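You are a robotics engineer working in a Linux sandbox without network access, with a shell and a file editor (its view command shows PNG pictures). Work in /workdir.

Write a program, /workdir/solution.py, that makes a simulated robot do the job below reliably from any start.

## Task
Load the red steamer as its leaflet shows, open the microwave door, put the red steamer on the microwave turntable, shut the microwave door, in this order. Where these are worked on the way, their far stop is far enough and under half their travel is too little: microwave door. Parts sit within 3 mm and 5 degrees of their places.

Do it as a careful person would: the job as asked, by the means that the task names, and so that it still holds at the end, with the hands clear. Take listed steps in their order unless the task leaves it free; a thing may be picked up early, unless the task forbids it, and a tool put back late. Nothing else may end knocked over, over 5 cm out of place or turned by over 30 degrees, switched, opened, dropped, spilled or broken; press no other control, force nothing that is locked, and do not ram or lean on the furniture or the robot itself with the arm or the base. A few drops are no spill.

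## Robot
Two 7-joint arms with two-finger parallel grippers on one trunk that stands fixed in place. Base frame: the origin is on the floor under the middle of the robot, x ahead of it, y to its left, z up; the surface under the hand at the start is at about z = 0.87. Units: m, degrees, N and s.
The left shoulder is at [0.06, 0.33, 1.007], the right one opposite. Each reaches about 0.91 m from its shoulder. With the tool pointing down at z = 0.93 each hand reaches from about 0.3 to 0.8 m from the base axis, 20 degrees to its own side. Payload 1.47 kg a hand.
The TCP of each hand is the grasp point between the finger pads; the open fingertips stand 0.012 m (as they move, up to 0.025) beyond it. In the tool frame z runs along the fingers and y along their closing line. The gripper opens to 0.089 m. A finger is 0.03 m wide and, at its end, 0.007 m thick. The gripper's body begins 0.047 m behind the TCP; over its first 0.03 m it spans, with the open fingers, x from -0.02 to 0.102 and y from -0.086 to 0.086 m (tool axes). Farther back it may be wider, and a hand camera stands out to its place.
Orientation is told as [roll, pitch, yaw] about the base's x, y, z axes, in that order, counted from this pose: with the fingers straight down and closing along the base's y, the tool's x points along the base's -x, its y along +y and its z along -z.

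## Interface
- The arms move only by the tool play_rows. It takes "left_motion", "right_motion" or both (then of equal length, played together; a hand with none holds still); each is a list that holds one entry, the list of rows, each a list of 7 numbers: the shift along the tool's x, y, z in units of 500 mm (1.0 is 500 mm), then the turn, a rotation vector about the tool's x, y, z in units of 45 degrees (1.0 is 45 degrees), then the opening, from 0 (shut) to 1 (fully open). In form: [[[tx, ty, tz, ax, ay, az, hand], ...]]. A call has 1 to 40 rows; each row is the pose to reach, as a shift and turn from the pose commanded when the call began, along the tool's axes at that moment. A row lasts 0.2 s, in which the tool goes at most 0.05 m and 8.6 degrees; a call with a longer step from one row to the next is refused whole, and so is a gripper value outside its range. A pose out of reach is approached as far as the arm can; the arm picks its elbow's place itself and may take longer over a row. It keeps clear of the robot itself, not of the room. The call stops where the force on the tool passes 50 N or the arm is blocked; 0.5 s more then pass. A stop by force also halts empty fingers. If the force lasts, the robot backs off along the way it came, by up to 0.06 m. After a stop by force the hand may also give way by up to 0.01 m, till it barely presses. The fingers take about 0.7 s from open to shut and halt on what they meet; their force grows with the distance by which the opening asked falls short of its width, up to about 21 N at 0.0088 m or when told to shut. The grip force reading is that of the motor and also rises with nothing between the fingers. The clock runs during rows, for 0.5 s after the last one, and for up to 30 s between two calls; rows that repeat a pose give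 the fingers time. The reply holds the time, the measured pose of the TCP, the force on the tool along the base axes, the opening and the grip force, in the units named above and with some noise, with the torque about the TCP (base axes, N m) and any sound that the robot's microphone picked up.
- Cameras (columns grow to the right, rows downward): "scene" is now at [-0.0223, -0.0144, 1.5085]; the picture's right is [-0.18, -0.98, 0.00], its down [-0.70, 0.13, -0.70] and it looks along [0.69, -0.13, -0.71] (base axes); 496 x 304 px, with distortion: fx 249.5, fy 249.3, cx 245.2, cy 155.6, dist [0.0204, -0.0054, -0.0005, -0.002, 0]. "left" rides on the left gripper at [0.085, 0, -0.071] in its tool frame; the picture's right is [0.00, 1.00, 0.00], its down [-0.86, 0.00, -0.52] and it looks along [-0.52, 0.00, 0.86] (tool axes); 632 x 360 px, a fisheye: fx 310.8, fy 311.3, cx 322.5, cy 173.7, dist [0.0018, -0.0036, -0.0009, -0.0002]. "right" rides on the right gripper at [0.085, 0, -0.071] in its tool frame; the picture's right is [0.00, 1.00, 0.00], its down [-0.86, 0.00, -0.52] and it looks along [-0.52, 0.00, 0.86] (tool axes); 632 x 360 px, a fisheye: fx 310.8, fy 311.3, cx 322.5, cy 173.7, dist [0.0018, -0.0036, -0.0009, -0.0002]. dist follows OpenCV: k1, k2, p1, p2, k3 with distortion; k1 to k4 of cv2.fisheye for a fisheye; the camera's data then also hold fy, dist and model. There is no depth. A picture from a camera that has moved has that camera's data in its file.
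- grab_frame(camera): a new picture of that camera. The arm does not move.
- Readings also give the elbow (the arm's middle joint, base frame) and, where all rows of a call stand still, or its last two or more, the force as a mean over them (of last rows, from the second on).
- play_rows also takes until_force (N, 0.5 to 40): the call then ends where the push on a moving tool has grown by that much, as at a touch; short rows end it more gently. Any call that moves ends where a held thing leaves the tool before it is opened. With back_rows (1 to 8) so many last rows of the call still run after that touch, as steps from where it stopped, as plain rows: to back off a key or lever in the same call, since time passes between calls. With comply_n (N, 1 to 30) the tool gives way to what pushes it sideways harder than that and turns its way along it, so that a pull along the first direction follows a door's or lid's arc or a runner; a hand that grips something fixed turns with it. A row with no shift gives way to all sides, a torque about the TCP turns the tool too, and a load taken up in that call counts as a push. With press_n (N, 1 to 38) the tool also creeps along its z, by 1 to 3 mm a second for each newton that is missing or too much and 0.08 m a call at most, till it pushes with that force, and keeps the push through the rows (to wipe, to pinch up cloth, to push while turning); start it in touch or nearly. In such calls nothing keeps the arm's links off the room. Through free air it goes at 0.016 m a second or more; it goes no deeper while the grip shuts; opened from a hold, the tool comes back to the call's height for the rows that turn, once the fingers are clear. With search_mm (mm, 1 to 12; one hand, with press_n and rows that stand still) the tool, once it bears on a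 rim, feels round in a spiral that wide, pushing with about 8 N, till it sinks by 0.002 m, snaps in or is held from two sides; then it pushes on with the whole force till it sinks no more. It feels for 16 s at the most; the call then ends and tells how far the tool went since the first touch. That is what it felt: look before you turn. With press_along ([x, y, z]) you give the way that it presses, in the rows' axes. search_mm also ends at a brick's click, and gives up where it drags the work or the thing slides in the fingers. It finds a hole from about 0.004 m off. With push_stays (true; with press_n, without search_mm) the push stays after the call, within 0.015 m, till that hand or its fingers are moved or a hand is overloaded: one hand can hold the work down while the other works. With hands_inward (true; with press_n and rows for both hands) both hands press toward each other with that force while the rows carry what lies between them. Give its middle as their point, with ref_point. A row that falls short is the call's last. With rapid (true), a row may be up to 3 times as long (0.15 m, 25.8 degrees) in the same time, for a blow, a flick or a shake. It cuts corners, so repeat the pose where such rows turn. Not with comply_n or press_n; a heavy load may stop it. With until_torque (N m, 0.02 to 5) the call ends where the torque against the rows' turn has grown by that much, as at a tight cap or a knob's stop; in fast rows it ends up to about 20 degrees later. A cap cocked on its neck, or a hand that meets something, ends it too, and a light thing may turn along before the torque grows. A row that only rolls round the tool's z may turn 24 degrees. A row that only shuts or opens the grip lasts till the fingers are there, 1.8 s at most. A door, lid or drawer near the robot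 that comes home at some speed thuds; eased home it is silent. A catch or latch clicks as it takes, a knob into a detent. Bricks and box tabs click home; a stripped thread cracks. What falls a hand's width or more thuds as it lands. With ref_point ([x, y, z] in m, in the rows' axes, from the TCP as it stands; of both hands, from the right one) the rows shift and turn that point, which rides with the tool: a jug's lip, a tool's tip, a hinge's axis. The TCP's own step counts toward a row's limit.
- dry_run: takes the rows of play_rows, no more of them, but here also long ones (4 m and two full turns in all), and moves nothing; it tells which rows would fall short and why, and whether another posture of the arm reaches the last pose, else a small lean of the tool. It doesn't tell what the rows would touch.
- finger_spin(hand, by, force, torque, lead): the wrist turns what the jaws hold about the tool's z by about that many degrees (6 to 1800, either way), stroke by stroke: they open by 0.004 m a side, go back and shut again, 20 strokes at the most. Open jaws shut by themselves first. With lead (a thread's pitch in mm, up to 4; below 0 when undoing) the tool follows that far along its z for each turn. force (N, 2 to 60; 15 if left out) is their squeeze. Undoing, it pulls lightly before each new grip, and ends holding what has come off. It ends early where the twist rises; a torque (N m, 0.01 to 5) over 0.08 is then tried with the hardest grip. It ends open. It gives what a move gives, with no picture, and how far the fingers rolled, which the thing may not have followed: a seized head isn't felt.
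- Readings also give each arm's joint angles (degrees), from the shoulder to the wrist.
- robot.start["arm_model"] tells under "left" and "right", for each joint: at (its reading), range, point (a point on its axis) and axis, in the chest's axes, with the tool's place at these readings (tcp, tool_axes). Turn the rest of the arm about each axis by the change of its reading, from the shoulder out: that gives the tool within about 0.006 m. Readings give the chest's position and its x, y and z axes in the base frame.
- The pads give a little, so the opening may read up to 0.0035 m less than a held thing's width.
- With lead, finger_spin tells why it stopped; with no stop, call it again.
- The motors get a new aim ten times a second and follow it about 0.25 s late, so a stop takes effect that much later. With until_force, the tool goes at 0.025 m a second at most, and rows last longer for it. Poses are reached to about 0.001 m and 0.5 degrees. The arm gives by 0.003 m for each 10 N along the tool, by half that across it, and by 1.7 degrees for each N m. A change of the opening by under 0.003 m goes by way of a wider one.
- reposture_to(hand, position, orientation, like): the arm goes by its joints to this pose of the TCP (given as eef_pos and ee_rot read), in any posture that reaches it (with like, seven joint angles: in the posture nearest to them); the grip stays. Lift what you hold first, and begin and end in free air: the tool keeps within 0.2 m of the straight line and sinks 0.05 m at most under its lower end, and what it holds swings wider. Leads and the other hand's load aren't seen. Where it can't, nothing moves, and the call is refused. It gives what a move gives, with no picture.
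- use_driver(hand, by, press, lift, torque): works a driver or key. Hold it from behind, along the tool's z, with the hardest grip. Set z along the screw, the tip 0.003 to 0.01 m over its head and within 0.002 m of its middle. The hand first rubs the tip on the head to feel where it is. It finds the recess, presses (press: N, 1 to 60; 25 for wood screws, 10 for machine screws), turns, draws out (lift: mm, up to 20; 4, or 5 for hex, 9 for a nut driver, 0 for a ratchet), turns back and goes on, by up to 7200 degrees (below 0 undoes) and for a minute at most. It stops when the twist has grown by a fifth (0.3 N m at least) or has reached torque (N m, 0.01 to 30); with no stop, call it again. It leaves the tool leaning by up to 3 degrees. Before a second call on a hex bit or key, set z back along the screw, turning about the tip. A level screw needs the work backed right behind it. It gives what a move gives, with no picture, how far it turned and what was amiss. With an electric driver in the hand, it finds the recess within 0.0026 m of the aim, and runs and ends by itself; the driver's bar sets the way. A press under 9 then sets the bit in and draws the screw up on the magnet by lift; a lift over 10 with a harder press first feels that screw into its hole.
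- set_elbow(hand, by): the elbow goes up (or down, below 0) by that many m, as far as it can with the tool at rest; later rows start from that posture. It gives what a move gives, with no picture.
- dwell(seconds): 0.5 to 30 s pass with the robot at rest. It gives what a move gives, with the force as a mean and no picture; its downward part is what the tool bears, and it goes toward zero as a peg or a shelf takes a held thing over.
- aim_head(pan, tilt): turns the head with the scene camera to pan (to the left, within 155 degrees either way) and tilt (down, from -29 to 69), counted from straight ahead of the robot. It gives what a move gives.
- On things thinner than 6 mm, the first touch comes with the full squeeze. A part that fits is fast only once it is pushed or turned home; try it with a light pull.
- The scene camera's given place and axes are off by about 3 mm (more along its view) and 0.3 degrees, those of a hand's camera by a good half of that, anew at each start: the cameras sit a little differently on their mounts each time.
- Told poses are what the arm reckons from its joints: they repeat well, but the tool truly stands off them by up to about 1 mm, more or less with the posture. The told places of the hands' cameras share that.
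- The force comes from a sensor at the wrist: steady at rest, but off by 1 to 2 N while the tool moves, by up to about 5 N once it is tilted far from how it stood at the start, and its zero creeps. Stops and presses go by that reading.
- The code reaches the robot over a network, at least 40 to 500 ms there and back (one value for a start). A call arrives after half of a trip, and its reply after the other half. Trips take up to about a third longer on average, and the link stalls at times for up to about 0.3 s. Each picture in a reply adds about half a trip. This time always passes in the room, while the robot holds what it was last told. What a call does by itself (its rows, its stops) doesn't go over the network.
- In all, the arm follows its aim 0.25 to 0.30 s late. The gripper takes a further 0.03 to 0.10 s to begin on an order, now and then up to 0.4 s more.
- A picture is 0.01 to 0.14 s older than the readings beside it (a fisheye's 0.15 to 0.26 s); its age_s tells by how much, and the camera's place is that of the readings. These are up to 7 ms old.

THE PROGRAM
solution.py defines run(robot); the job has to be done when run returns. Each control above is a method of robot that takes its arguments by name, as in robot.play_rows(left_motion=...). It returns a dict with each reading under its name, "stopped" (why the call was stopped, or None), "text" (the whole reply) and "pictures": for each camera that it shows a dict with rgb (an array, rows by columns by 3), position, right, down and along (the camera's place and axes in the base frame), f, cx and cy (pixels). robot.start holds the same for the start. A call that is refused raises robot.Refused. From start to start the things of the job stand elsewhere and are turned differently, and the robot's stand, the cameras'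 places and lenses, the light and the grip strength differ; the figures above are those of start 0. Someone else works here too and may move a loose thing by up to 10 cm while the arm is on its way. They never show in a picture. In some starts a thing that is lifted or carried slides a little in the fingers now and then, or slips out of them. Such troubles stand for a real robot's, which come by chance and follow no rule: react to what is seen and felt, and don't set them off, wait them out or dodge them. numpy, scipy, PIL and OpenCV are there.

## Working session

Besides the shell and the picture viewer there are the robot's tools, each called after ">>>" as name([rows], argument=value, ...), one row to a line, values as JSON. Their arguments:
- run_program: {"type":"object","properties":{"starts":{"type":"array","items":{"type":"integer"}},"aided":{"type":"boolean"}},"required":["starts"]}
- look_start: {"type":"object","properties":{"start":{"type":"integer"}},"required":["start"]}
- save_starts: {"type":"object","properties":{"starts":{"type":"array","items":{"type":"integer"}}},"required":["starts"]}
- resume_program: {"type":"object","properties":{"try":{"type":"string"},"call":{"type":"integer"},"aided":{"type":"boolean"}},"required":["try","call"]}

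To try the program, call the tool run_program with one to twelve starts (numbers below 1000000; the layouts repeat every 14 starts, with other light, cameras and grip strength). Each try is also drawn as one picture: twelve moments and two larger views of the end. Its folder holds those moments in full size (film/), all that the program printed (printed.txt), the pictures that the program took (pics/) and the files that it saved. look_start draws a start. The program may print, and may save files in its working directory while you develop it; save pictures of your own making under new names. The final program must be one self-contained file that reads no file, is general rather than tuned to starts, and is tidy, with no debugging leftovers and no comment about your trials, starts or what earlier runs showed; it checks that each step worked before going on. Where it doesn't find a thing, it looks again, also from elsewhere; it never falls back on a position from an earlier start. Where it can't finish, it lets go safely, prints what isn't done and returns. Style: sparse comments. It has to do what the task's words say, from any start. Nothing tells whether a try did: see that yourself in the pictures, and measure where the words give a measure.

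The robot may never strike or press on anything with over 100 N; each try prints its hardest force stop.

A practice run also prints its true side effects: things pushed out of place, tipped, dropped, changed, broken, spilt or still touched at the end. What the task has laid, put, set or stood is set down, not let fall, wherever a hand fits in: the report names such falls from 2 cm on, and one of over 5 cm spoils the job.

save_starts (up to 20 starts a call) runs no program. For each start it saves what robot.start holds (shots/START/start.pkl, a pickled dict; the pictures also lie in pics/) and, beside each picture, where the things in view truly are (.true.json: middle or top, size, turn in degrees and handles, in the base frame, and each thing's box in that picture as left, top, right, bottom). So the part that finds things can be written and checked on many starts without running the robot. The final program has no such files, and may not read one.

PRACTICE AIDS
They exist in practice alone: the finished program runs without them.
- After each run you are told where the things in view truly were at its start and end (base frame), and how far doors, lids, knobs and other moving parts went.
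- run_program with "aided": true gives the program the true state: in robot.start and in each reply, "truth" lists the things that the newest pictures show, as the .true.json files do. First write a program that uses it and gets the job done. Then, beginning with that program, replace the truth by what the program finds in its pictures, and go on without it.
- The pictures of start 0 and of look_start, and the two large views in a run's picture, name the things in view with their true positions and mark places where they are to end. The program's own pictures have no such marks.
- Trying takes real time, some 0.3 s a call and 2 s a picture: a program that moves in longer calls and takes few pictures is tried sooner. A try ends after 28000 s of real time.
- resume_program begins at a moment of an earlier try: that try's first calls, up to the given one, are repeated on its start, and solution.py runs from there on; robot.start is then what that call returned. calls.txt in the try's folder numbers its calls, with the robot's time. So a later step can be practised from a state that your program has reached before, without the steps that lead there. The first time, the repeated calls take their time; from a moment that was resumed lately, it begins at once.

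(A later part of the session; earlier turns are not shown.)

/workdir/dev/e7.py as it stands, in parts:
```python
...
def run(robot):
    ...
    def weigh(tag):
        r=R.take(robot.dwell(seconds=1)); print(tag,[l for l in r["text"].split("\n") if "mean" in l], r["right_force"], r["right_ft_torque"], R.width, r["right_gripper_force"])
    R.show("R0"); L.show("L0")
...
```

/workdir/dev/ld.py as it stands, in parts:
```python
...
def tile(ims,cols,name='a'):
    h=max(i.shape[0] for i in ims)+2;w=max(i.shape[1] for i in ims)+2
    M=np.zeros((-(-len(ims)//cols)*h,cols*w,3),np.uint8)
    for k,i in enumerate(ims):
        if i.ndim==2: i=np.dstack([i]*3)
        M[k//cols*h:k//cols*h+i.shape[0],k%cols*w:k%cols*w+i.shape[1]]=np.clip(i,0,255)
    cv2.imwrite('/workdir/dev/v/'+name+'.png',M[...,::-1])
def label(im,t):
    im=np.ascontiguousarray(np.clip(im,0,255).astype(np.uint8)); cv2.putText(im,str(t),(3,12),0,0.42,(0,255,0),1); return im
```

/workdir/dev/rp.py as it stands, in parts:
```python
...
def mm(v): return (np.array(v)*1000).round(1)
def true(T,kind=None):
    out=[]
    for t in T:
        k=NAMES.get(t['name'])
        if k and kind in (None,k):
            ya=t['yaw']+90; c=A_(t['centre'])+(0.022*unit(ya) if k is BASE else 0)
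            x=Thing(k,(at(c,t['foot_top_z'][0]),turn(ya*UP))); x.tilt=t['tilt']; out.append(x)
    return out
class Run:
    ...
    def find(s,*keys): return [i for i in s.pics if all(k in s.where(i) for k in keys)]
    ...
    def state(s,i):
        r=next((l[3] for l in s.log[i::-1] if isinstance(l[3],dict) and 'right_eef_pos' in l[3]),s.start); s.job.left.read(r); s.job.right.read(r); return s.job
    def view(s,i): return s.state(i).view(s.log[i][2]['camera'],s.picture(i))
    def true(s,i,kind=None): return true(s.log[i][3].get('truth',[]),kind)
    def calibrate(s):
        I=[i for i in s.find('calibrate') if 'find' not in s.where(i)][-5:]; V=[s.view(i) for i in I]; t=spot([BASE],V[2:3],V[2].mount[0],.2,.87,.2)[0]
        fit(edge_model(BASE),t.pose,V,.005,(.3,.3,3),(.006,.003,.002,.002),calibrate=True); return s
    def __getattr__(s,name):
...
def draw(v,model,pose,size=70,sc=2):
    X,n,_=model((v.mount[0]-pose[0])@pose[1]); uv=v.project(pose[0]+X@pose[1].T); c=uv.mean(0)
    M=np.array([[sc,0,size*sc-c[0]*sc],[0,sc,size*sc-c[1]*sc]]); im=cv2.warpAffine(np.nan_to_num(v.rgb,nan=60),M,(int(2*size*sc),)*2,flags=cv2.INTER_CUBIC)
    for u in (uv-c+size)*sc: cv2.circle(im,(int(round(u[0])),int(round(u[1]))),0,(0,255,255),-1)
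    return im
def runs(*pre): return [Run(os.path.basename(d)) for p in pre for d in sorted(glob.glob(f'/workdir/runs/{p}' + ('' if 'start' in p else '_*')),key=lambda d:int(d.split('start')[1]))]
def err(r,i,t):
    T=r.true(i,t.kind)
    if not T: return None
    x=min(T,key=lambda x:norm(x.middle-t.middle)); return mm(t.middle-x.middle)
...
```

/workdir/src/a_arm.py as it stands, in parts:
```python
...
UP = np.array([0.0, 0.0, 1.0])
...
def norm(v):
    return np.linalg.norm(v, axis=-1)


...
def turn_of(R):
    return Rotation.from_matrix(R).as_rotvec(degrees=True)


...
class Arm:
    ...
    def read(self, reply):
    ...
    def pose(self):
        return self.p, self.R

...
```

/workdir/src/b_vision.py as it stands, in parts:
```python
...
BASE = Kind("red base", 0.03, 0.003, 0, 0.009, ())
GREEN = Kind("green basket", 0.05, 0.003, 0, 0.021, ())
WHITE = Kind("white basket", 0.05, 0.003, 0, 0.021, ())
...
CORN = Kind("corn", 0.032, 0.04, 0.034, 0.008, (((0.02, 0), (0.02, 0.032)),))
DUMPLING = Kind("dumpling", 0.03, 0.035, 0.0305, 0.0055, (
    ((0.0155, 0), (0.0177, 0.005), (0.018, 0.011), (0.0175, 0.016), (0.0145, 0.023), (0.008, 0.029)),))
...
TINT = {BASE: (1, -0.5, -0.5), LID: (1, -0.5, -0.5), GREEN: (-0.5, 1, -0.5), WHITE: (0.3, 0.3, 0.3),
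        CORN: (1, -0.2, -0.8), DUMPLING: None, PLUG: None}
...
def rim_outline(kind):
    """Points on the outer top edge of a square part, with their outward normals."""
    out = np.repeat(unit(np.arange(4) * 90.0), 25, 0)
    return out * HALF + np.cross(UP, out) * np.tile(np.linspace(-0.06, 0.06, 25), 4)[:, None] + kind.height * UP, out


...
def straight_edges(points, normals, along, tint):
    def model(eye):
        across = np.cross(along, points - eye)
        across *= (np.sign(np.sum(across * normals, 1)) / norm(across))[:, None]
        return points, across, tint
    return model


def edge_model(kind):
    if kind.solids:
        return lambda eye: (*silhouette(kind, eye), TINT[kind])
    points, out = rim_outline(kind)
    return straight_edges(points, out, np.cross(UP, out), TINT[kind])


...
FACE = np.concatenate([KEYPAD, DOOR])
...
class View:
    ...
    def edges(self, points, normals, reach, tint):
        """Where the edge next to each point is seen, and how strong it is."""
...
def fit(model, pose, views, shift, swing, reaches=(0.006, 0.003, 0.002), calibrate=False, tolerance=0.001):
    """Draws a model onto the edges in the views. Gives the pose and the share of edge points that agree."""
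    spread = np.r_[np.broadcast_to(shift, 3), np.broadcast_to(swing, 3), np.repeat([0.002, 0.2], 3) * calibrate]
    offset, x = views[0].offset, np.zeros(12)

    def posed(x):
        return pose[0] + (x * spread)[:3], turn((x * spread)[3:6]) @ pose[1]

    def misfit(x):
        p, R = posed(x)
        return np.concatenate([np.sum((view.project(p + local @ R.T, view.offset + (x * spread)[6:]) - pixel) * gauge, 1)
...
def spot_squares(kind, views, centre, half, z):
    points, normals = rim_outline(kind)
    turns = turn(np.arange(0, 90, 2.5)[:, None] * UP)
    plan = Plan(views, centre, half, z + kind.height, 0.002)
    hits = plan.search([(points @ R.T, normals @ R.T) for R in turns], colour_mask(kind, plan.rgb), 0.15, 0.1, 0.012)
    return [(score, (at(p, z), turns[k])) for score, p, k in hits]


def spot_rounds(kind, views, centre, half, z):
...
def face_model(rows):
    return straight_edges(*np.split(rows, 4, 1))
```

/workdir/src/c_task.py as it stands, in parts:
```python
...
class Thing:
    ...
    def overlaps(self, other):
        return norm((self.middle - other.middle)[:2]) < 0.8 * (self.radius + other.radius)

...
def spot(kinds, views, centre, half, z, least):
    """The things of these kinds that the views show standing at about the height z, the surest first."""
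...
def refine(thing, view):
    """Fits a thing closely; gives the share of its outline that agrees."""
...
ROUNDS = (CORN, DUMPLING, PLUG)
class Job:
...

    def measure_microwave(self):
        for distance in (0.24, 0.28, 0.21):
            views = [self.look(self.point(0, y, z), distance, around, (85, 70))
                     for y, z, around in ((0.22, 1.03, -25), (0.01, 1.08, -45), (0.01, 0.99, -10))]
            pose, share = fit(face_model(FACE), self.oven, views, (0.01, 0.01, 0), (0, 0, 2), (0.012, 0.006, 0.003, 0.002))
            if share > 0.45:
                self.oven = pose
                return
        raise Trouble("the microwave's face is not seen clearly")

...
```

```bash
cd /workdir && cat > dev/t.py <<'E'
exec(open('/workdir/dev/rp.py').read())
for r in runs('020'):
    out=[]
    for i,l in enumerate(r.log):
        if 'until_force' in l[2] and (l[3]['stopped'] or l[2]['until_force']==3):
            rows=l[2]['right_motion'][0]; b=r.state(i-1).right; p0,f0=b.p,b.force; a=r.state(i).right
            out.append(f"{i}{l[1][0][:5]}/{l[1][-3][:4]} {(p0-a.p)[2]*1000:.1f}/{norm(A_(rows[-1][:3]))*500:.0f} F{f0[2]}>{a.force[2]}{'' if a.stopped else ' nostop'}")
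    print(r.name,' | '.join(out))
print(Run('020_start12').log[107][3]['text'].split('\n')[20:])
E
python3 dev/t.py
```

```text
020_start3 83place/lowe 10.1/16 F-1.6>-0.5 | 107add_l/lowe 7.1/17 F-1.6>0.7 | 111add_l/lowe 0.5/15 F-1.7>-1.3 | 115add_l/lowe 4.0/17 F-1.6>-1.6 | 119add_l/lowe 0.6/17 F-1.8>0.1 | 124add_l/lowe 1.2/18 F-1.3>0.6 | 132add_l/lowe 8.5/17 F-1.7>0.0 | 136add_l/lowe 3.5/12 F-1.8>0.0 | 140add_l/lowe 4.0/13 F-1.8>-0.6 | 144add_l/lowe 4.1/13 F-1.4>0.1 | 148add_l/lowe 3.5/13 F-1.7>-0.4 | 172add_l/lowe 11.5/17 F-1.4>0.1 | 198fill/lowe 8.2/17 F-0.3>0.3
020_start4 77place/lowe 10.4/17 F-1.1>0.2 | 100add_l/lowe 11.0/17 F-0.9>-1.0 | 126fill/lowe 9.8/17 F-0.4>0.2 | 148fill/lowe 10.2/17 F-0.3>0.7
020_start9 
020_start10 71place/lowe 12.8/17 F-1.2>1.6 | 94add_l/lowe 11.9/17 F-1.4>0.0 | 120fill/lowe 10.0/17 F-0.3>0.5 | 142fill/lowe 8.9/17 F-0.4>0.3 | 199fill/lowe 11.0/17 F-0.5>0.5 | 251fill/lowe 10.8/17 F-0.2>0.5 | 274add_l/lowe 11.0/17 F-1.2>0.5 | 300fill/lowe 17.0/43 F-0.1>-0.2 | 306fill/lowe 13.4/17 F-0.1>-0.1 | 336fill/lowe 10.8/16 F-0.1>0.2
020_start12 76place/lowe 15.4/17 F-1.2>1.2 nostop | 101add_l/lowe 6.1/19 F-0.6>0.3 | 107add_l/lowe 0.1/17 F-0.4>0.2 | 131add_l/lowe 14.4/17 F-1.4>0.2 | 156add_l/lowe 12.7/18 F-1.3>0.2 | 180add_l/lowe 14.8/16 F-1.3>1.1 nostop | 205add_l/lowe 11.5/17 F-1.1>0.0 | 229add_l/lowe 14.0/17 F-1.0>0.5 | 255add_l/lowe 10.6/17 F-1.2>0.2 | 294add_l/lowe 15.2/17 F-0.9>0.6 | 318add_l/lowe -0.1/20 F4.9>0.8
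020_start14 
['head pan, tilt: [-9.7, 45.8]', "stopped in row 2 (right hand): the force on the tool changed by as much as was asked; the commanded pose now lies on the row's line, as far along as the tool got"]
```

```bash
cd /workdir && cat > dev/t.py <<'E'
exec(open('/workdir/dev/rp.py').read())
r=Run('020_start12')
for i in list(range(96,108))+list(range(124,134)):
    x=r.log[i][3]
    if 'right_force' in x: print(i,r.log[i][1][-3],x['time_s'],x['right_eef_pos'][2],x['right_ee_rot'],x['right_force'][2],x['right_ft_torque'],x['right_gripper_force'])
for i in r.find('add_layer/look'): print(i,[(t.pose[0].round(4).tolist(),t.tilt,round(t.yaw)) for k in (BASE,GREEN) for t in r.true(i,k)])
print(os.listdir('runs/020_start12/film'))
r.calibrate(); print(r.job.offsets['right'])
for i in r.find('add_layer/look')[:6]:
    v=r.view(i); S=spot([GREEN],[v],A_([.3,-.31,0]),.2,.894,.3); print(i,[(refine(t,v),err(r,i,t),t.pose[1][:2,2]) for t in S])
E
python3 dev/t.py
```

```text
96 pick 154.8 0.9164 [-0.2, 0.1, 92.2] 1.9 [0.29, 0.08, 0.01] 24.5
97 put 156.9 0.9865 [-0.1, 0.1, 92.3] -1.6 [0.05, 0.15, 0.0] 25.6
98 put 158.7 1.014 [0.2, 0.1, -179.6] -1.5 [-0.01, 0.02, 0.01] 25.2
99 put 159.9 0.9706 [-0.3, -0.2, -179.8] -0.3 [0.04, 0.05, -0.04] 24.5
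100 settle 160.9 0.9705 [0.2, 0.1, -179.5] -0.6 [0.08, 0.05, -0.06] 25.1
101 lower 162.2 0.9644 [0.3, 0.1, -179.3] 0.3 [0.1, 0.1, 0.01] 25.2
102 put 164.3 1.034 [0.4, 0.2, -179.3] -1.6 [0.03, 0.05, 0.0] 25.8
103 put 166.1 0.9916 [-0.1, 0.1, 92.1] -0.5 [0.05, 0.03, 0.03] 25.9
104 put 167.3 0.9464 [-0.1, 0.1, 92.1] -0.5 [0.03, 0.08, -0.04] 25.1
105 settle 168.3 0.9466 [0.4, 0.0, 92.6] -0.5 [0.01, 0.03, 0.02] 25.3
106 settle 169.3 0.946 [0.2, -0.2, 92.1] -0.4 [0.02, 0.03, 0.01] 25.2
107 lower 170.4 0.9459 [0.2, -0.2, 92.1] 0.2 [-0.03, 0.07, -0.01] 25.2
124 pick 195.0 0.9169 [-0.2, -0.2, 92.2] 0.3 [0.01, 0.07, 0.02] 25.2
125 put 197.0 0.9874 [0.0, -0.3, 92.3] -1.1 [0.01, 0.13, 0.0] 24.8
126 put 198.8 1.0146 [0.4, 0.1, -179.3] -1.6 [-0.05, 0.05, 0.0] 25.0
127 put 200.0 0.9695 [-0.3, -0.1, -179.2] -1.2 [-0.01, 0.0, 0.0] 25.7
128 settle 201.1 0.9696 [-0.2, -0.1, -179.2] -1.1 [-0.01, 0.03, 0.0] 25.6
129 settle 202.1 0.9691 [0.0, 0.0, -179.2] -1.7 [-0.01, -0.01, 0.0] 26.2
130 lower 203.7 0.9515 [0.0, 0.1, -179.2] -1.4 [0.0, 0.05, 0.0] 25.4
131 lower 207.8 0.9371 [-0.2, -0.1, -179.2] 0.2 [0.07, 0.13, -0.01] 25.1
132 let_go 209.0 0.9371 [-0.2, -0.1, -179.2] 0.1 [0.1, 0.07, 0.0] 0.0
133 let_go 211.5 0.9971 [-0.2, -0.1, -179.2] 0.0 [0.09, 0.04, 0.0] 0.0
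136 [([0.2964, -0.315, 0.87], 0, -89), ([0.296, -0.315, 0.894], 0, 91)]
139 [([0.2964, -0.315, 0.87], 0, -89), ([0.296, -0.315, 0.894], 0, 91)]
142 [([0.2964, -0.315, 0.87], 0, -89), ([0.296, -0.315, 0.894], 0, 91)]
185 [([0.2964, -0.315, 0.87], 0, -89), ([0.297, -0.315, 0.894], 0, 91)]
188 [([0.2964, -0.315, 0.87], 0, -89), ([0.297, -0.315, 0.894], 0, 91)]
191 [([0.2964, -0.315, 0.87], 0, -89), ([0.297, -0.315, 0.894], 0, 91)]
234 [([0.2964, -0.315, 0.87], 0, -89), ([0.297, -0.314, 0.894], 0, 91)]
237 [([0.2964, -0.315, 0.87], 0, -89), ([0.297, -0.314, 0.894], 0, 91)]
240 [([0.2964, -0.315, 0.87], 0, -89), ([0.297, -0.314, 0.894], 0, 91)]
299 [([0.2964, -0.315, 0.87], 0, -89), ([0.296, -0.314, 0.894], 0, 91)]
302 [([0.2964, -0.315, 0.87], 0, -89), ([0.296, -0.314, 0.894], 0, 91)]
305 [([0.2964, -0.315, 0.87], 0, -89), ([0.296, -0.314, 0.894], 0, 91)]
['08_270s.png', '05_135s.png', '03_81s.png', '01_28s.png', '07_215s.png', '09_336s.png', '00_0s.png', '11_510s.png', '02_56s.png', '04_104s.png', '10_417s.png', '06_170s.png']
[ 0.001   0.002  -0.0001 -0.0962  0.1256 -0.018 ]
136 [(np.float64(1.0), array([ 0.2,  0.2, -2.8]), array([ 0.0003, -0.0008]))]
139 [(np.float64(1.0), array([-0.3, -0.1, -3.6]), array([ 0.0068, -0.0024]))]
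142 [(np.float64(1.0), array([-0.4,  0.1, -2.6]), array([ 0.001 , -0.0008]))]
185 [(np.float64(1.0), array([-0.3,  0.3, -3. ]), array([-0.0005, -0.0012]))]
188 [(np.float64(1.0), array([-0.5, -0.1, -3.5]), array([ 0.0076, -0.0027]))]
191 [(np.float64(1.0), array([-0.5, -0.1, -2.8]), array([-0.0008, -0.0005]))]
```

```bash
cd /workdir && sed -i 's/fit(edge_model(BASE),t.pose,V,.005,(.3,.3,3),(.006,.003,.002,.002),calibrate=True); return s/s.base=fit(edge_model(BASE),t.pose,V,(.005,.005,0),(0,0,3),(.008,.004,.002,.002),calibrate=True); s.V=V; return s/' dev/rp.py && sed -i 's/np.repeat(\[0.002, 0.2\], 3) \* calibrate/np.array([0.002, 0.002, 0.004, 0.2, 0.2, 0.2]) * calibrate/' src/b_vision.py && cat > dev/t.py <<'E'
exec(open('/workdir/dev/rp.py').read())
ims=[]
for r in runs('020'):
    r.calibrate(); print(r.name,r.job.offsets['right'],round(r.base[1],2),[round(float(fit(edge_model(BASE),r.base[0],[v],0,0,(.002,))[1]),2) for v in r.V])
    if 'start9' in r.name: ims+=[label(draw(v,edge_model(BASE),r.base[0],150,1),'9') for v in r.V]
    out=[]
    for i in r.find('fill','examine')[:7]:
        v=r.view(i); c=v.mount[0]+.17*v.mount[1][:,2]; T=min(r.true(i),key=lambda t:norm(t.middle-c))
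        H=[(k,h) for k in ROUNDS for h in spot_rounds(k,[v],T.middle,.05,.872)[:2] if norm(Thing(k,h[1]).middle-T.middle)<.025]
        o=[]
        for k,(s,p) in H: t=Thing(k,p); q=refine(t,v); o.append(f"{k.name[0]}{'' if t.upright else 'L'} {s:.2f}/{q:.2f}")
        out.append(f"{i}{T.kind.name[0]}: "+' '.join(o))
        t=Thing(T.kind,T.pose)
        if refine(t,v)<.75 and len(ims)<16: ims.append(label(draw(v,edge_model(T.kind),t.pose,60,2.5),f"{r.name[4:]} {i}"))
    print(' | '.join(out))
r=Run('020_start10').calibrate()
for i in r.find('recheck')[-5:]:
    v=r.view(i); T=r.true(i,WHITE)[0]; H=spot_squares(WHITE,[v],T.middle,.22,.938); t=Thing(WHITE,H[0][1]); print(i,[(round(float(s),2),mm(p[0]-T.pose[0])) for s,p in H[:2]],refine(t,v),refine(T,v)); ims.append(label(draw(v,edge_model(WHITE),t.pose,150,1),i))
tile(ims,6)
E
python3 dev/t.py
```

```text
020_start3 [-0.0006 -0.0006  0.0017 -0.0758  0.2074 -0.0174] 0.96 [0.95, 0.95, 0.98, 0.96, 0.95]
183c: c 0.80/1.00 cL 0.34/0.32 | 206c: c 0.64/0.65 cL 0.31/0.30 | 209c: c 0.63/0.66 cL 0.29/0.26 | 212c: c 0.68/0.69 cL 0.29/0.32 | 240c: c 0.66/0.84 cL 0.30/0.32 | 243c: c 0.65/0.84 cL 0.31/0.33 | 247c: c 0.61/0.63 cL 0.28/0.29
020_start4 [ 0.0011  0.0006  0.0016 -0.1791 -0.2087  0.0063] 0.98 [0.99, 0.99, 1.0, 0.95, 0.98]
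111c: c 0.84/1.00 cL 0.33/0.33 | 134c: c 0.86/1.00 cL 0.35/0.33 | 156c: c 0.72/0.68 cL 0.31/0.30 | 160c: c 0.64/0.66 cL 0.32/0.36 v 0.30/0.70
020_start9 [-0.0018 -0.0002 -0.0019 -0.0969  0.0243 -0.0237] 0.96 [0.97, 0.95, 0.98, 0.97, 0.95]

020_start10 [ 0.0014 -0.0021 -0.0004 -0.1033 -0.005  -0.0022] 0.96 [0.95, 0.96, 0.96, 0.96, 0.98]
105c: c 0.83/1.00 cL 0.33/0.34 | 128c: c 0.79/1.00 cL 0.34/0.34 | 150c: c 0.67/0.57 cL 0.31/0.33 | 154c: c 0.60/0.62 cL 0.30/0.27 | 182c: c 0.65/0.63 cL 0.32/0.32 | 185c: c 0.65/0.75 cL 0.31/0.33 | 207c: c 0.58/0.59 cL 0.31/0.29
020_start12 [ 0.0011  0.0021 -0.0033 -0.0883  0.1138 -0.0195] 0.98 [1.0, 0.98, 1.0, 0.95, 0.98]

020_start14 [-0.0007  0.0013  0.0042 -0.0595  0.3025  0.0008] 1.0 [1.0, 1.0, 1.0, 1.0, 0.99]

354 [(0.4, array([26.,  2.,  0.])), (0.26, array([  44., -164.,    0.]))] 0.73 0.9789473684210527
367 [(0.4, array([26.,  0.,  0.])), (0.26, array([  18., -136.,    0.]))] 0.7 0.9791666666666666
370 [(0.47, array([0., 2., 0.])), (0.21, array([174., 156.,   0.]))] 0.78 0.78
373 [(0.5, array([-10.,   2.,   0.])), (0.29, array([  -2., -136.,    0.]))] 0.6129032258064516 0.94
376 [(0.47, array([-10.,   2.,   0.])), (0.21, array([-140.,   46.,    0.]))] 0.6292134831460674 0.8526315789473684
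```

View /workdir/dev/v/a.png

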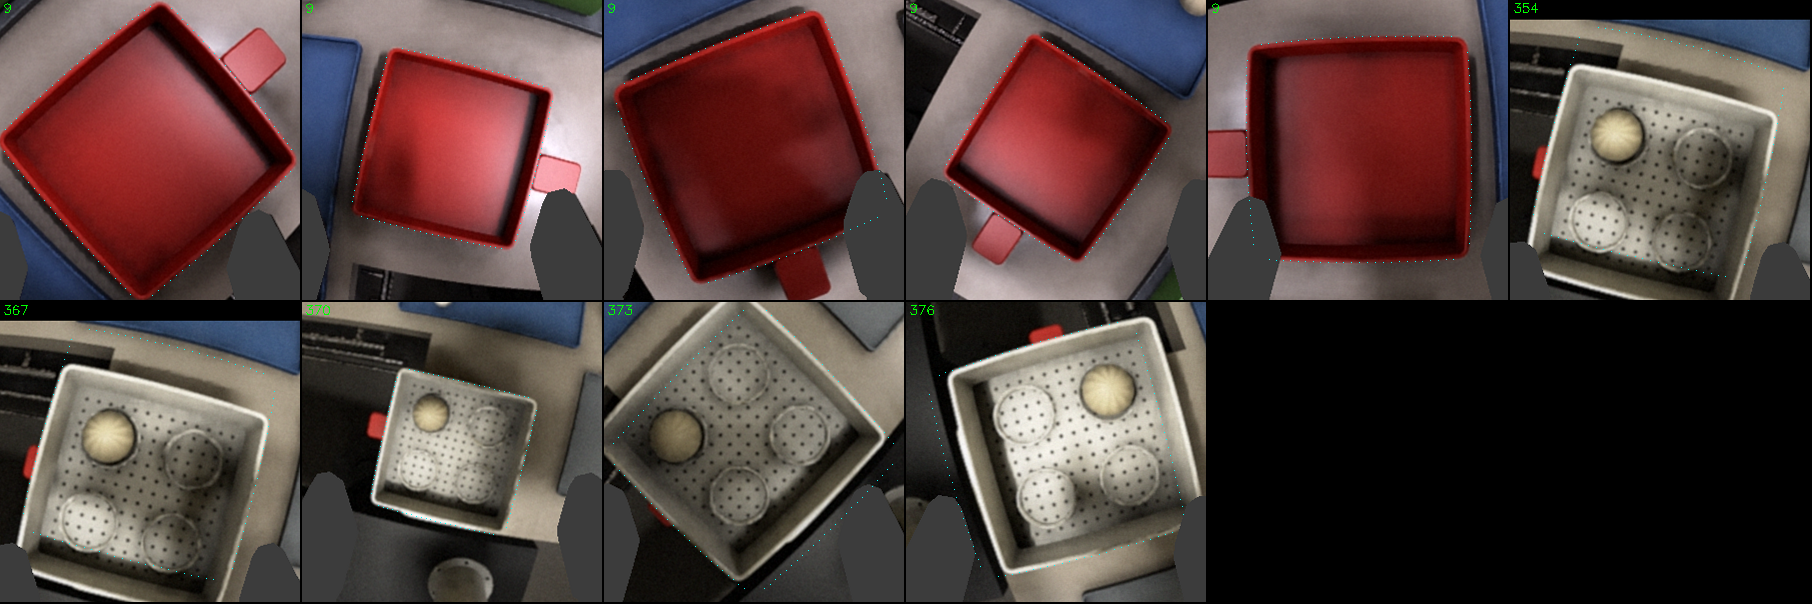

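```bash
cd /workdir && cat > dev/t.py <<'E'
exec(open('/workdir/dev/rp.py').read())
RS=[r.calibrate() for r in runs('020')]
def prof(v,model,pose,reach=.002):
    X,n,tint=model((v.mount[0]-pose[0])@pose[1]); X=pose[0]+X@pose[1].T; n=n@pose[1].T; Y,s=v.edges(X,n,reach,tint); k=np.nan_to_num(s)>1.5; d=((Y-X)*n).sum(1)[k]*1000
    return (np.median(d),np.percentile(d,84)-np.percentile(d,16),np.nanmedian(s),k.sum()/max(1,np.isfinite(s).sum())) if k.sum()>3 else (np.nan,)*4
for kind in (BASE,GREEN,WHITE,CORN,DUMPLING):
  for r in RS:
    A=[]
    for i in r.find('examine')+r.find('recheck'):
        v=r.view(i); c=v.mount[0]+.19*v.mount[1][:,2]; TT=r.true(i)
        for T in r.true(i,kind):
            if norm(T.middle-c)<.06 and not any(not t.kind.solids and t.pose[0][2]>T.pose[0][2]+.015 and t.overlaps(T) for t in TT):
                m=edge_model(kind); p=fit(m,T.pose,[v],(.003,.003,0),(0,0,2*(not kind.solids)),(.005,.004))[0]; a=list(prof(v,m,p))
                if not kind.solids: P,n=rim_outline(kind); a+=prof(v,straight_edges(P-.0035*n,-n,np.cross(UP,n),TINT[kind]),p)
                A.append(a+[T.pose[0][2]])
    if A:
        A=A_(A); print(kind.name[:5],r.name[9:],*[f"z{z}:{(A[:,-1]==z).sum()} {np.nanmedian(A[A[:,-1]==z,:-1],0).round(2).tolist()}" for z in np.unique(A[:,-1])])
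rows=FACE; cut=np.r_[0,1+np.nonzero(norm(np.diff(rows[:,:3],axis=0))>.005)[0],len(rows)]; O=[]
for r in RS:
    V=[r.view(i) for i in r.find('measure_micro')[:3]]
    if not V: continue
    p,q=fit(face_model(FACE),(A_([.6147,-.046,0])+r.o,np.eye(3)),V,(.01,.01,0),(0,0,2),(.012,.006,.003,.002)); print(r.name,p[0]-r.o,turn_of(p[1])[2],q)
    O.append([[prof(v,face_model(rows[a:b]),p,.004) for v in V] for a,b in zip(cut,cut[1:])])
O=A_(O)
for k,a in enumerate(cut[:-1]): print(rows[a,:6],np.nanmedian(O[:,k,:,0],0).round(1),np.nanstd(O[:,k,:,0],0).round(1),np.nanmedian(O[:,k,:,1],0).round(1),np.nanmedian(O[:,k,:,2],0).round())
E
python3 dev/t.py 2>/dev/null
```

```text
red b 3 z0.87:5 [0.04, 0.2, 31.89, 1.0, -0.35, 0.6, 9.81, 1.0]
red b 4 z0.87:3 [-0.16, 0.24, 26.88, 0.98, 0.13, 0.44, 9.1, 0.98]
red b 9 z0.87:5 [0.02, 0.19, 22.6, 0.99, -0.07, 0.42, 7.83, 0.98]
red b 10 z0.87:3 [0.01, 0.3, 22.98, 0.96, 0.07, 0.49, 9.04, 1.0]
red b 12 z0.87:9 [0.06, 0.2, 31.09, 1.0, -0.27, 0.48, 10.32, 0.97]
red b 14 z0.87:1 [-0.02, 0.19, 28.5, 1.0, -0.27, 0.37, 10.53, 0.98]
green 3 z0.874:2 [0.09, 0.23, 17.03, 1.0, -0.27, 0.32, 4.82, 0.94] z0.894:2 [0.03, 0.22, 15.52, 1.0, -0.3, 0.71, 4.65, 0.99]
green 4 z0.874:1 [-0.05, 0.32, 15.92, 1.0, 0.09, 0.45, 5.01, 0.92] z0.894:3 [-0.12, 0.26, 14.99, 1.0, -0.03, 0.55, 6.24, 0.97]
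green 10 z0.874:1 [-0.05, 0.41, 12.42, 1.0, 0.11, 0.54, 4.36, 0.98] z0.894:5 [-0.03, 0.32, 13.48, 1.0, 0.04, 0.45, 5.39, 0.99]
green 12 z0.874:6 [0.08, 0.3, 16.35, 1.0, -0.17, 0.42, 5.26, 0.91]
white 10 z0.874:1 [0.04, 0.12, 33.81, 1.0, -0.37, 0.66, 15.85, 0.95] z0.938:8 [0.09, 0.27, 42.34, 0.98, -0.23, 0.6, 20.73, 1.0]
corn 3 z0.87:1 [0.48, 0.46, 22.89, 1.0] z0.874:10 [0.48, 0.46, 30.65, 1.0] z0.904:1 [0.36, 0.47, 31.15, 1.0]
corn 4 z0.87:2 [0.32, 0.41, 21.0, 1.0] z0.874:2 [0.47, 0.43, 28.2, 1.0] z0.904:3 [0.47, 0.42, 29.04, 1.0]
corn 10 z0.87:2 [0.47, 0.51, 13.97, 1.0] z0.874:6 [0.54, 0.46, 20.19, 1.0] z0.904:10 [0.45, 0.65, 22.36, 1.0]
dumpl 10 z0.874:6 [0.42, 0.54, 34.6, 1.0] z0.948:5 [0.03, 0.43, 25.48, 1.0]
020_start3 [ 0.6147 -0.0436  0.    ] -0.8986851866401646 0.6821639898562976
020_start4 [ 0.6135 -0.0437  0.    ] -0.7947328416733231 0.7179930795847751
020_start10 [ 0.6144 -0.0443  0.    ] -0.9335602611497019 0.660759493670886
020_start12 [ 0.6148 -0.0454  0.    ] -1.1643672878554232 0.7146507666098807
020_start14 [ 0.6147 -0.0436  0.    ] -1.074485455604613 0.6849912739965096
[ 0.     -0.09    0.9235  0.     -1.      0.    ] [-0.2  0.3  0.9] [0.3 0.2 0.3] [0.3 0.2 0.1] [ 9. 13. 13.]
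[ 0.     -0.008   0.9235  0.      1.      0.    ] [-0.   0.4  0.1] [0.2 0.2 0.3] [0.2 0.6 0.5] [12. 13. 12.]
[ 0.     -0.082   0.9155  0.      0.     -1.    ] [-0.1 -0.2 -0.1] [0.4 0.1 0.4] [0.1 0.3 0.2] [13. 12. 11.]
[ 0.    -0.082  1.16   0.     0.     1.   ] [ nan -0.3  nan] [nan 0.3 nan] [nan 0.2 nan] [nan 13. nan]
[ 0.    -0.084  1.126  0.    -1.     0.   ] [ nan -0.3  nan] [nan  0. nan] [nan 0.1 nan] [nan 40. nan]
[ 0.    -0.016  1.126  0.     1.     0.   ] [nan -0. nan] [nan 0.3 nan] [nan 0.1 nan] [nan 37. nan]
[ 0.    -0.076  1.118  0.     0.    -1.   ] [ nan -0.7 -1. ] [nan 0.3 0.6] [nan 0.2 0.1] [nan 39. 40.]
[ 0.    -0.076  1.15   0.     0.     1.   ] [nan 0.4 nan] [nan 0.3 nan] [nan 0.2 nan] [nan 40. nan]
[0.008  0.0465 0.993  0.     1.     0.    ] [-0.4  0.6  0.9] [0.1 0.4 0.3] [0.2 0.3 0.5] [39. 27. 19.]
[ 0.01   0.075  0.971  0.    -1.     0.   ] [ 0.2 -1.5 -2.4] [0.2 0.3 0.4] [0.2 0.3 0.4] [22. 16. 16.]
[0.01  0.348 0.971 0.    1.    0.   ] [ 0.1 -0.7 -1.4] [0.6 0.4 0.3] [0.2 0.1 0.1] [20. 21. 20.]
[ 0.01   0.083  0.963  0.     0.    -1.   ] [3.9 3.5 4.1] [0.1 0.4 0.5] [0.5 0.7 2.6] [19. 22. -0.]
[0.01  0.083 1.115 0.    0.    1.   ] [ 0.8 -0.3  1.5] [0.3 0.1 0.4] [0.9 1.1 0.4] [17. 17. 18.]
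[ 0.     0.008  0.904  0.     0.    -1.   ] [-0.1 -0.3  0.1] [0.1 0.3 0.4] [0.7 0.5 0.8] [22. 22. 28.]
```

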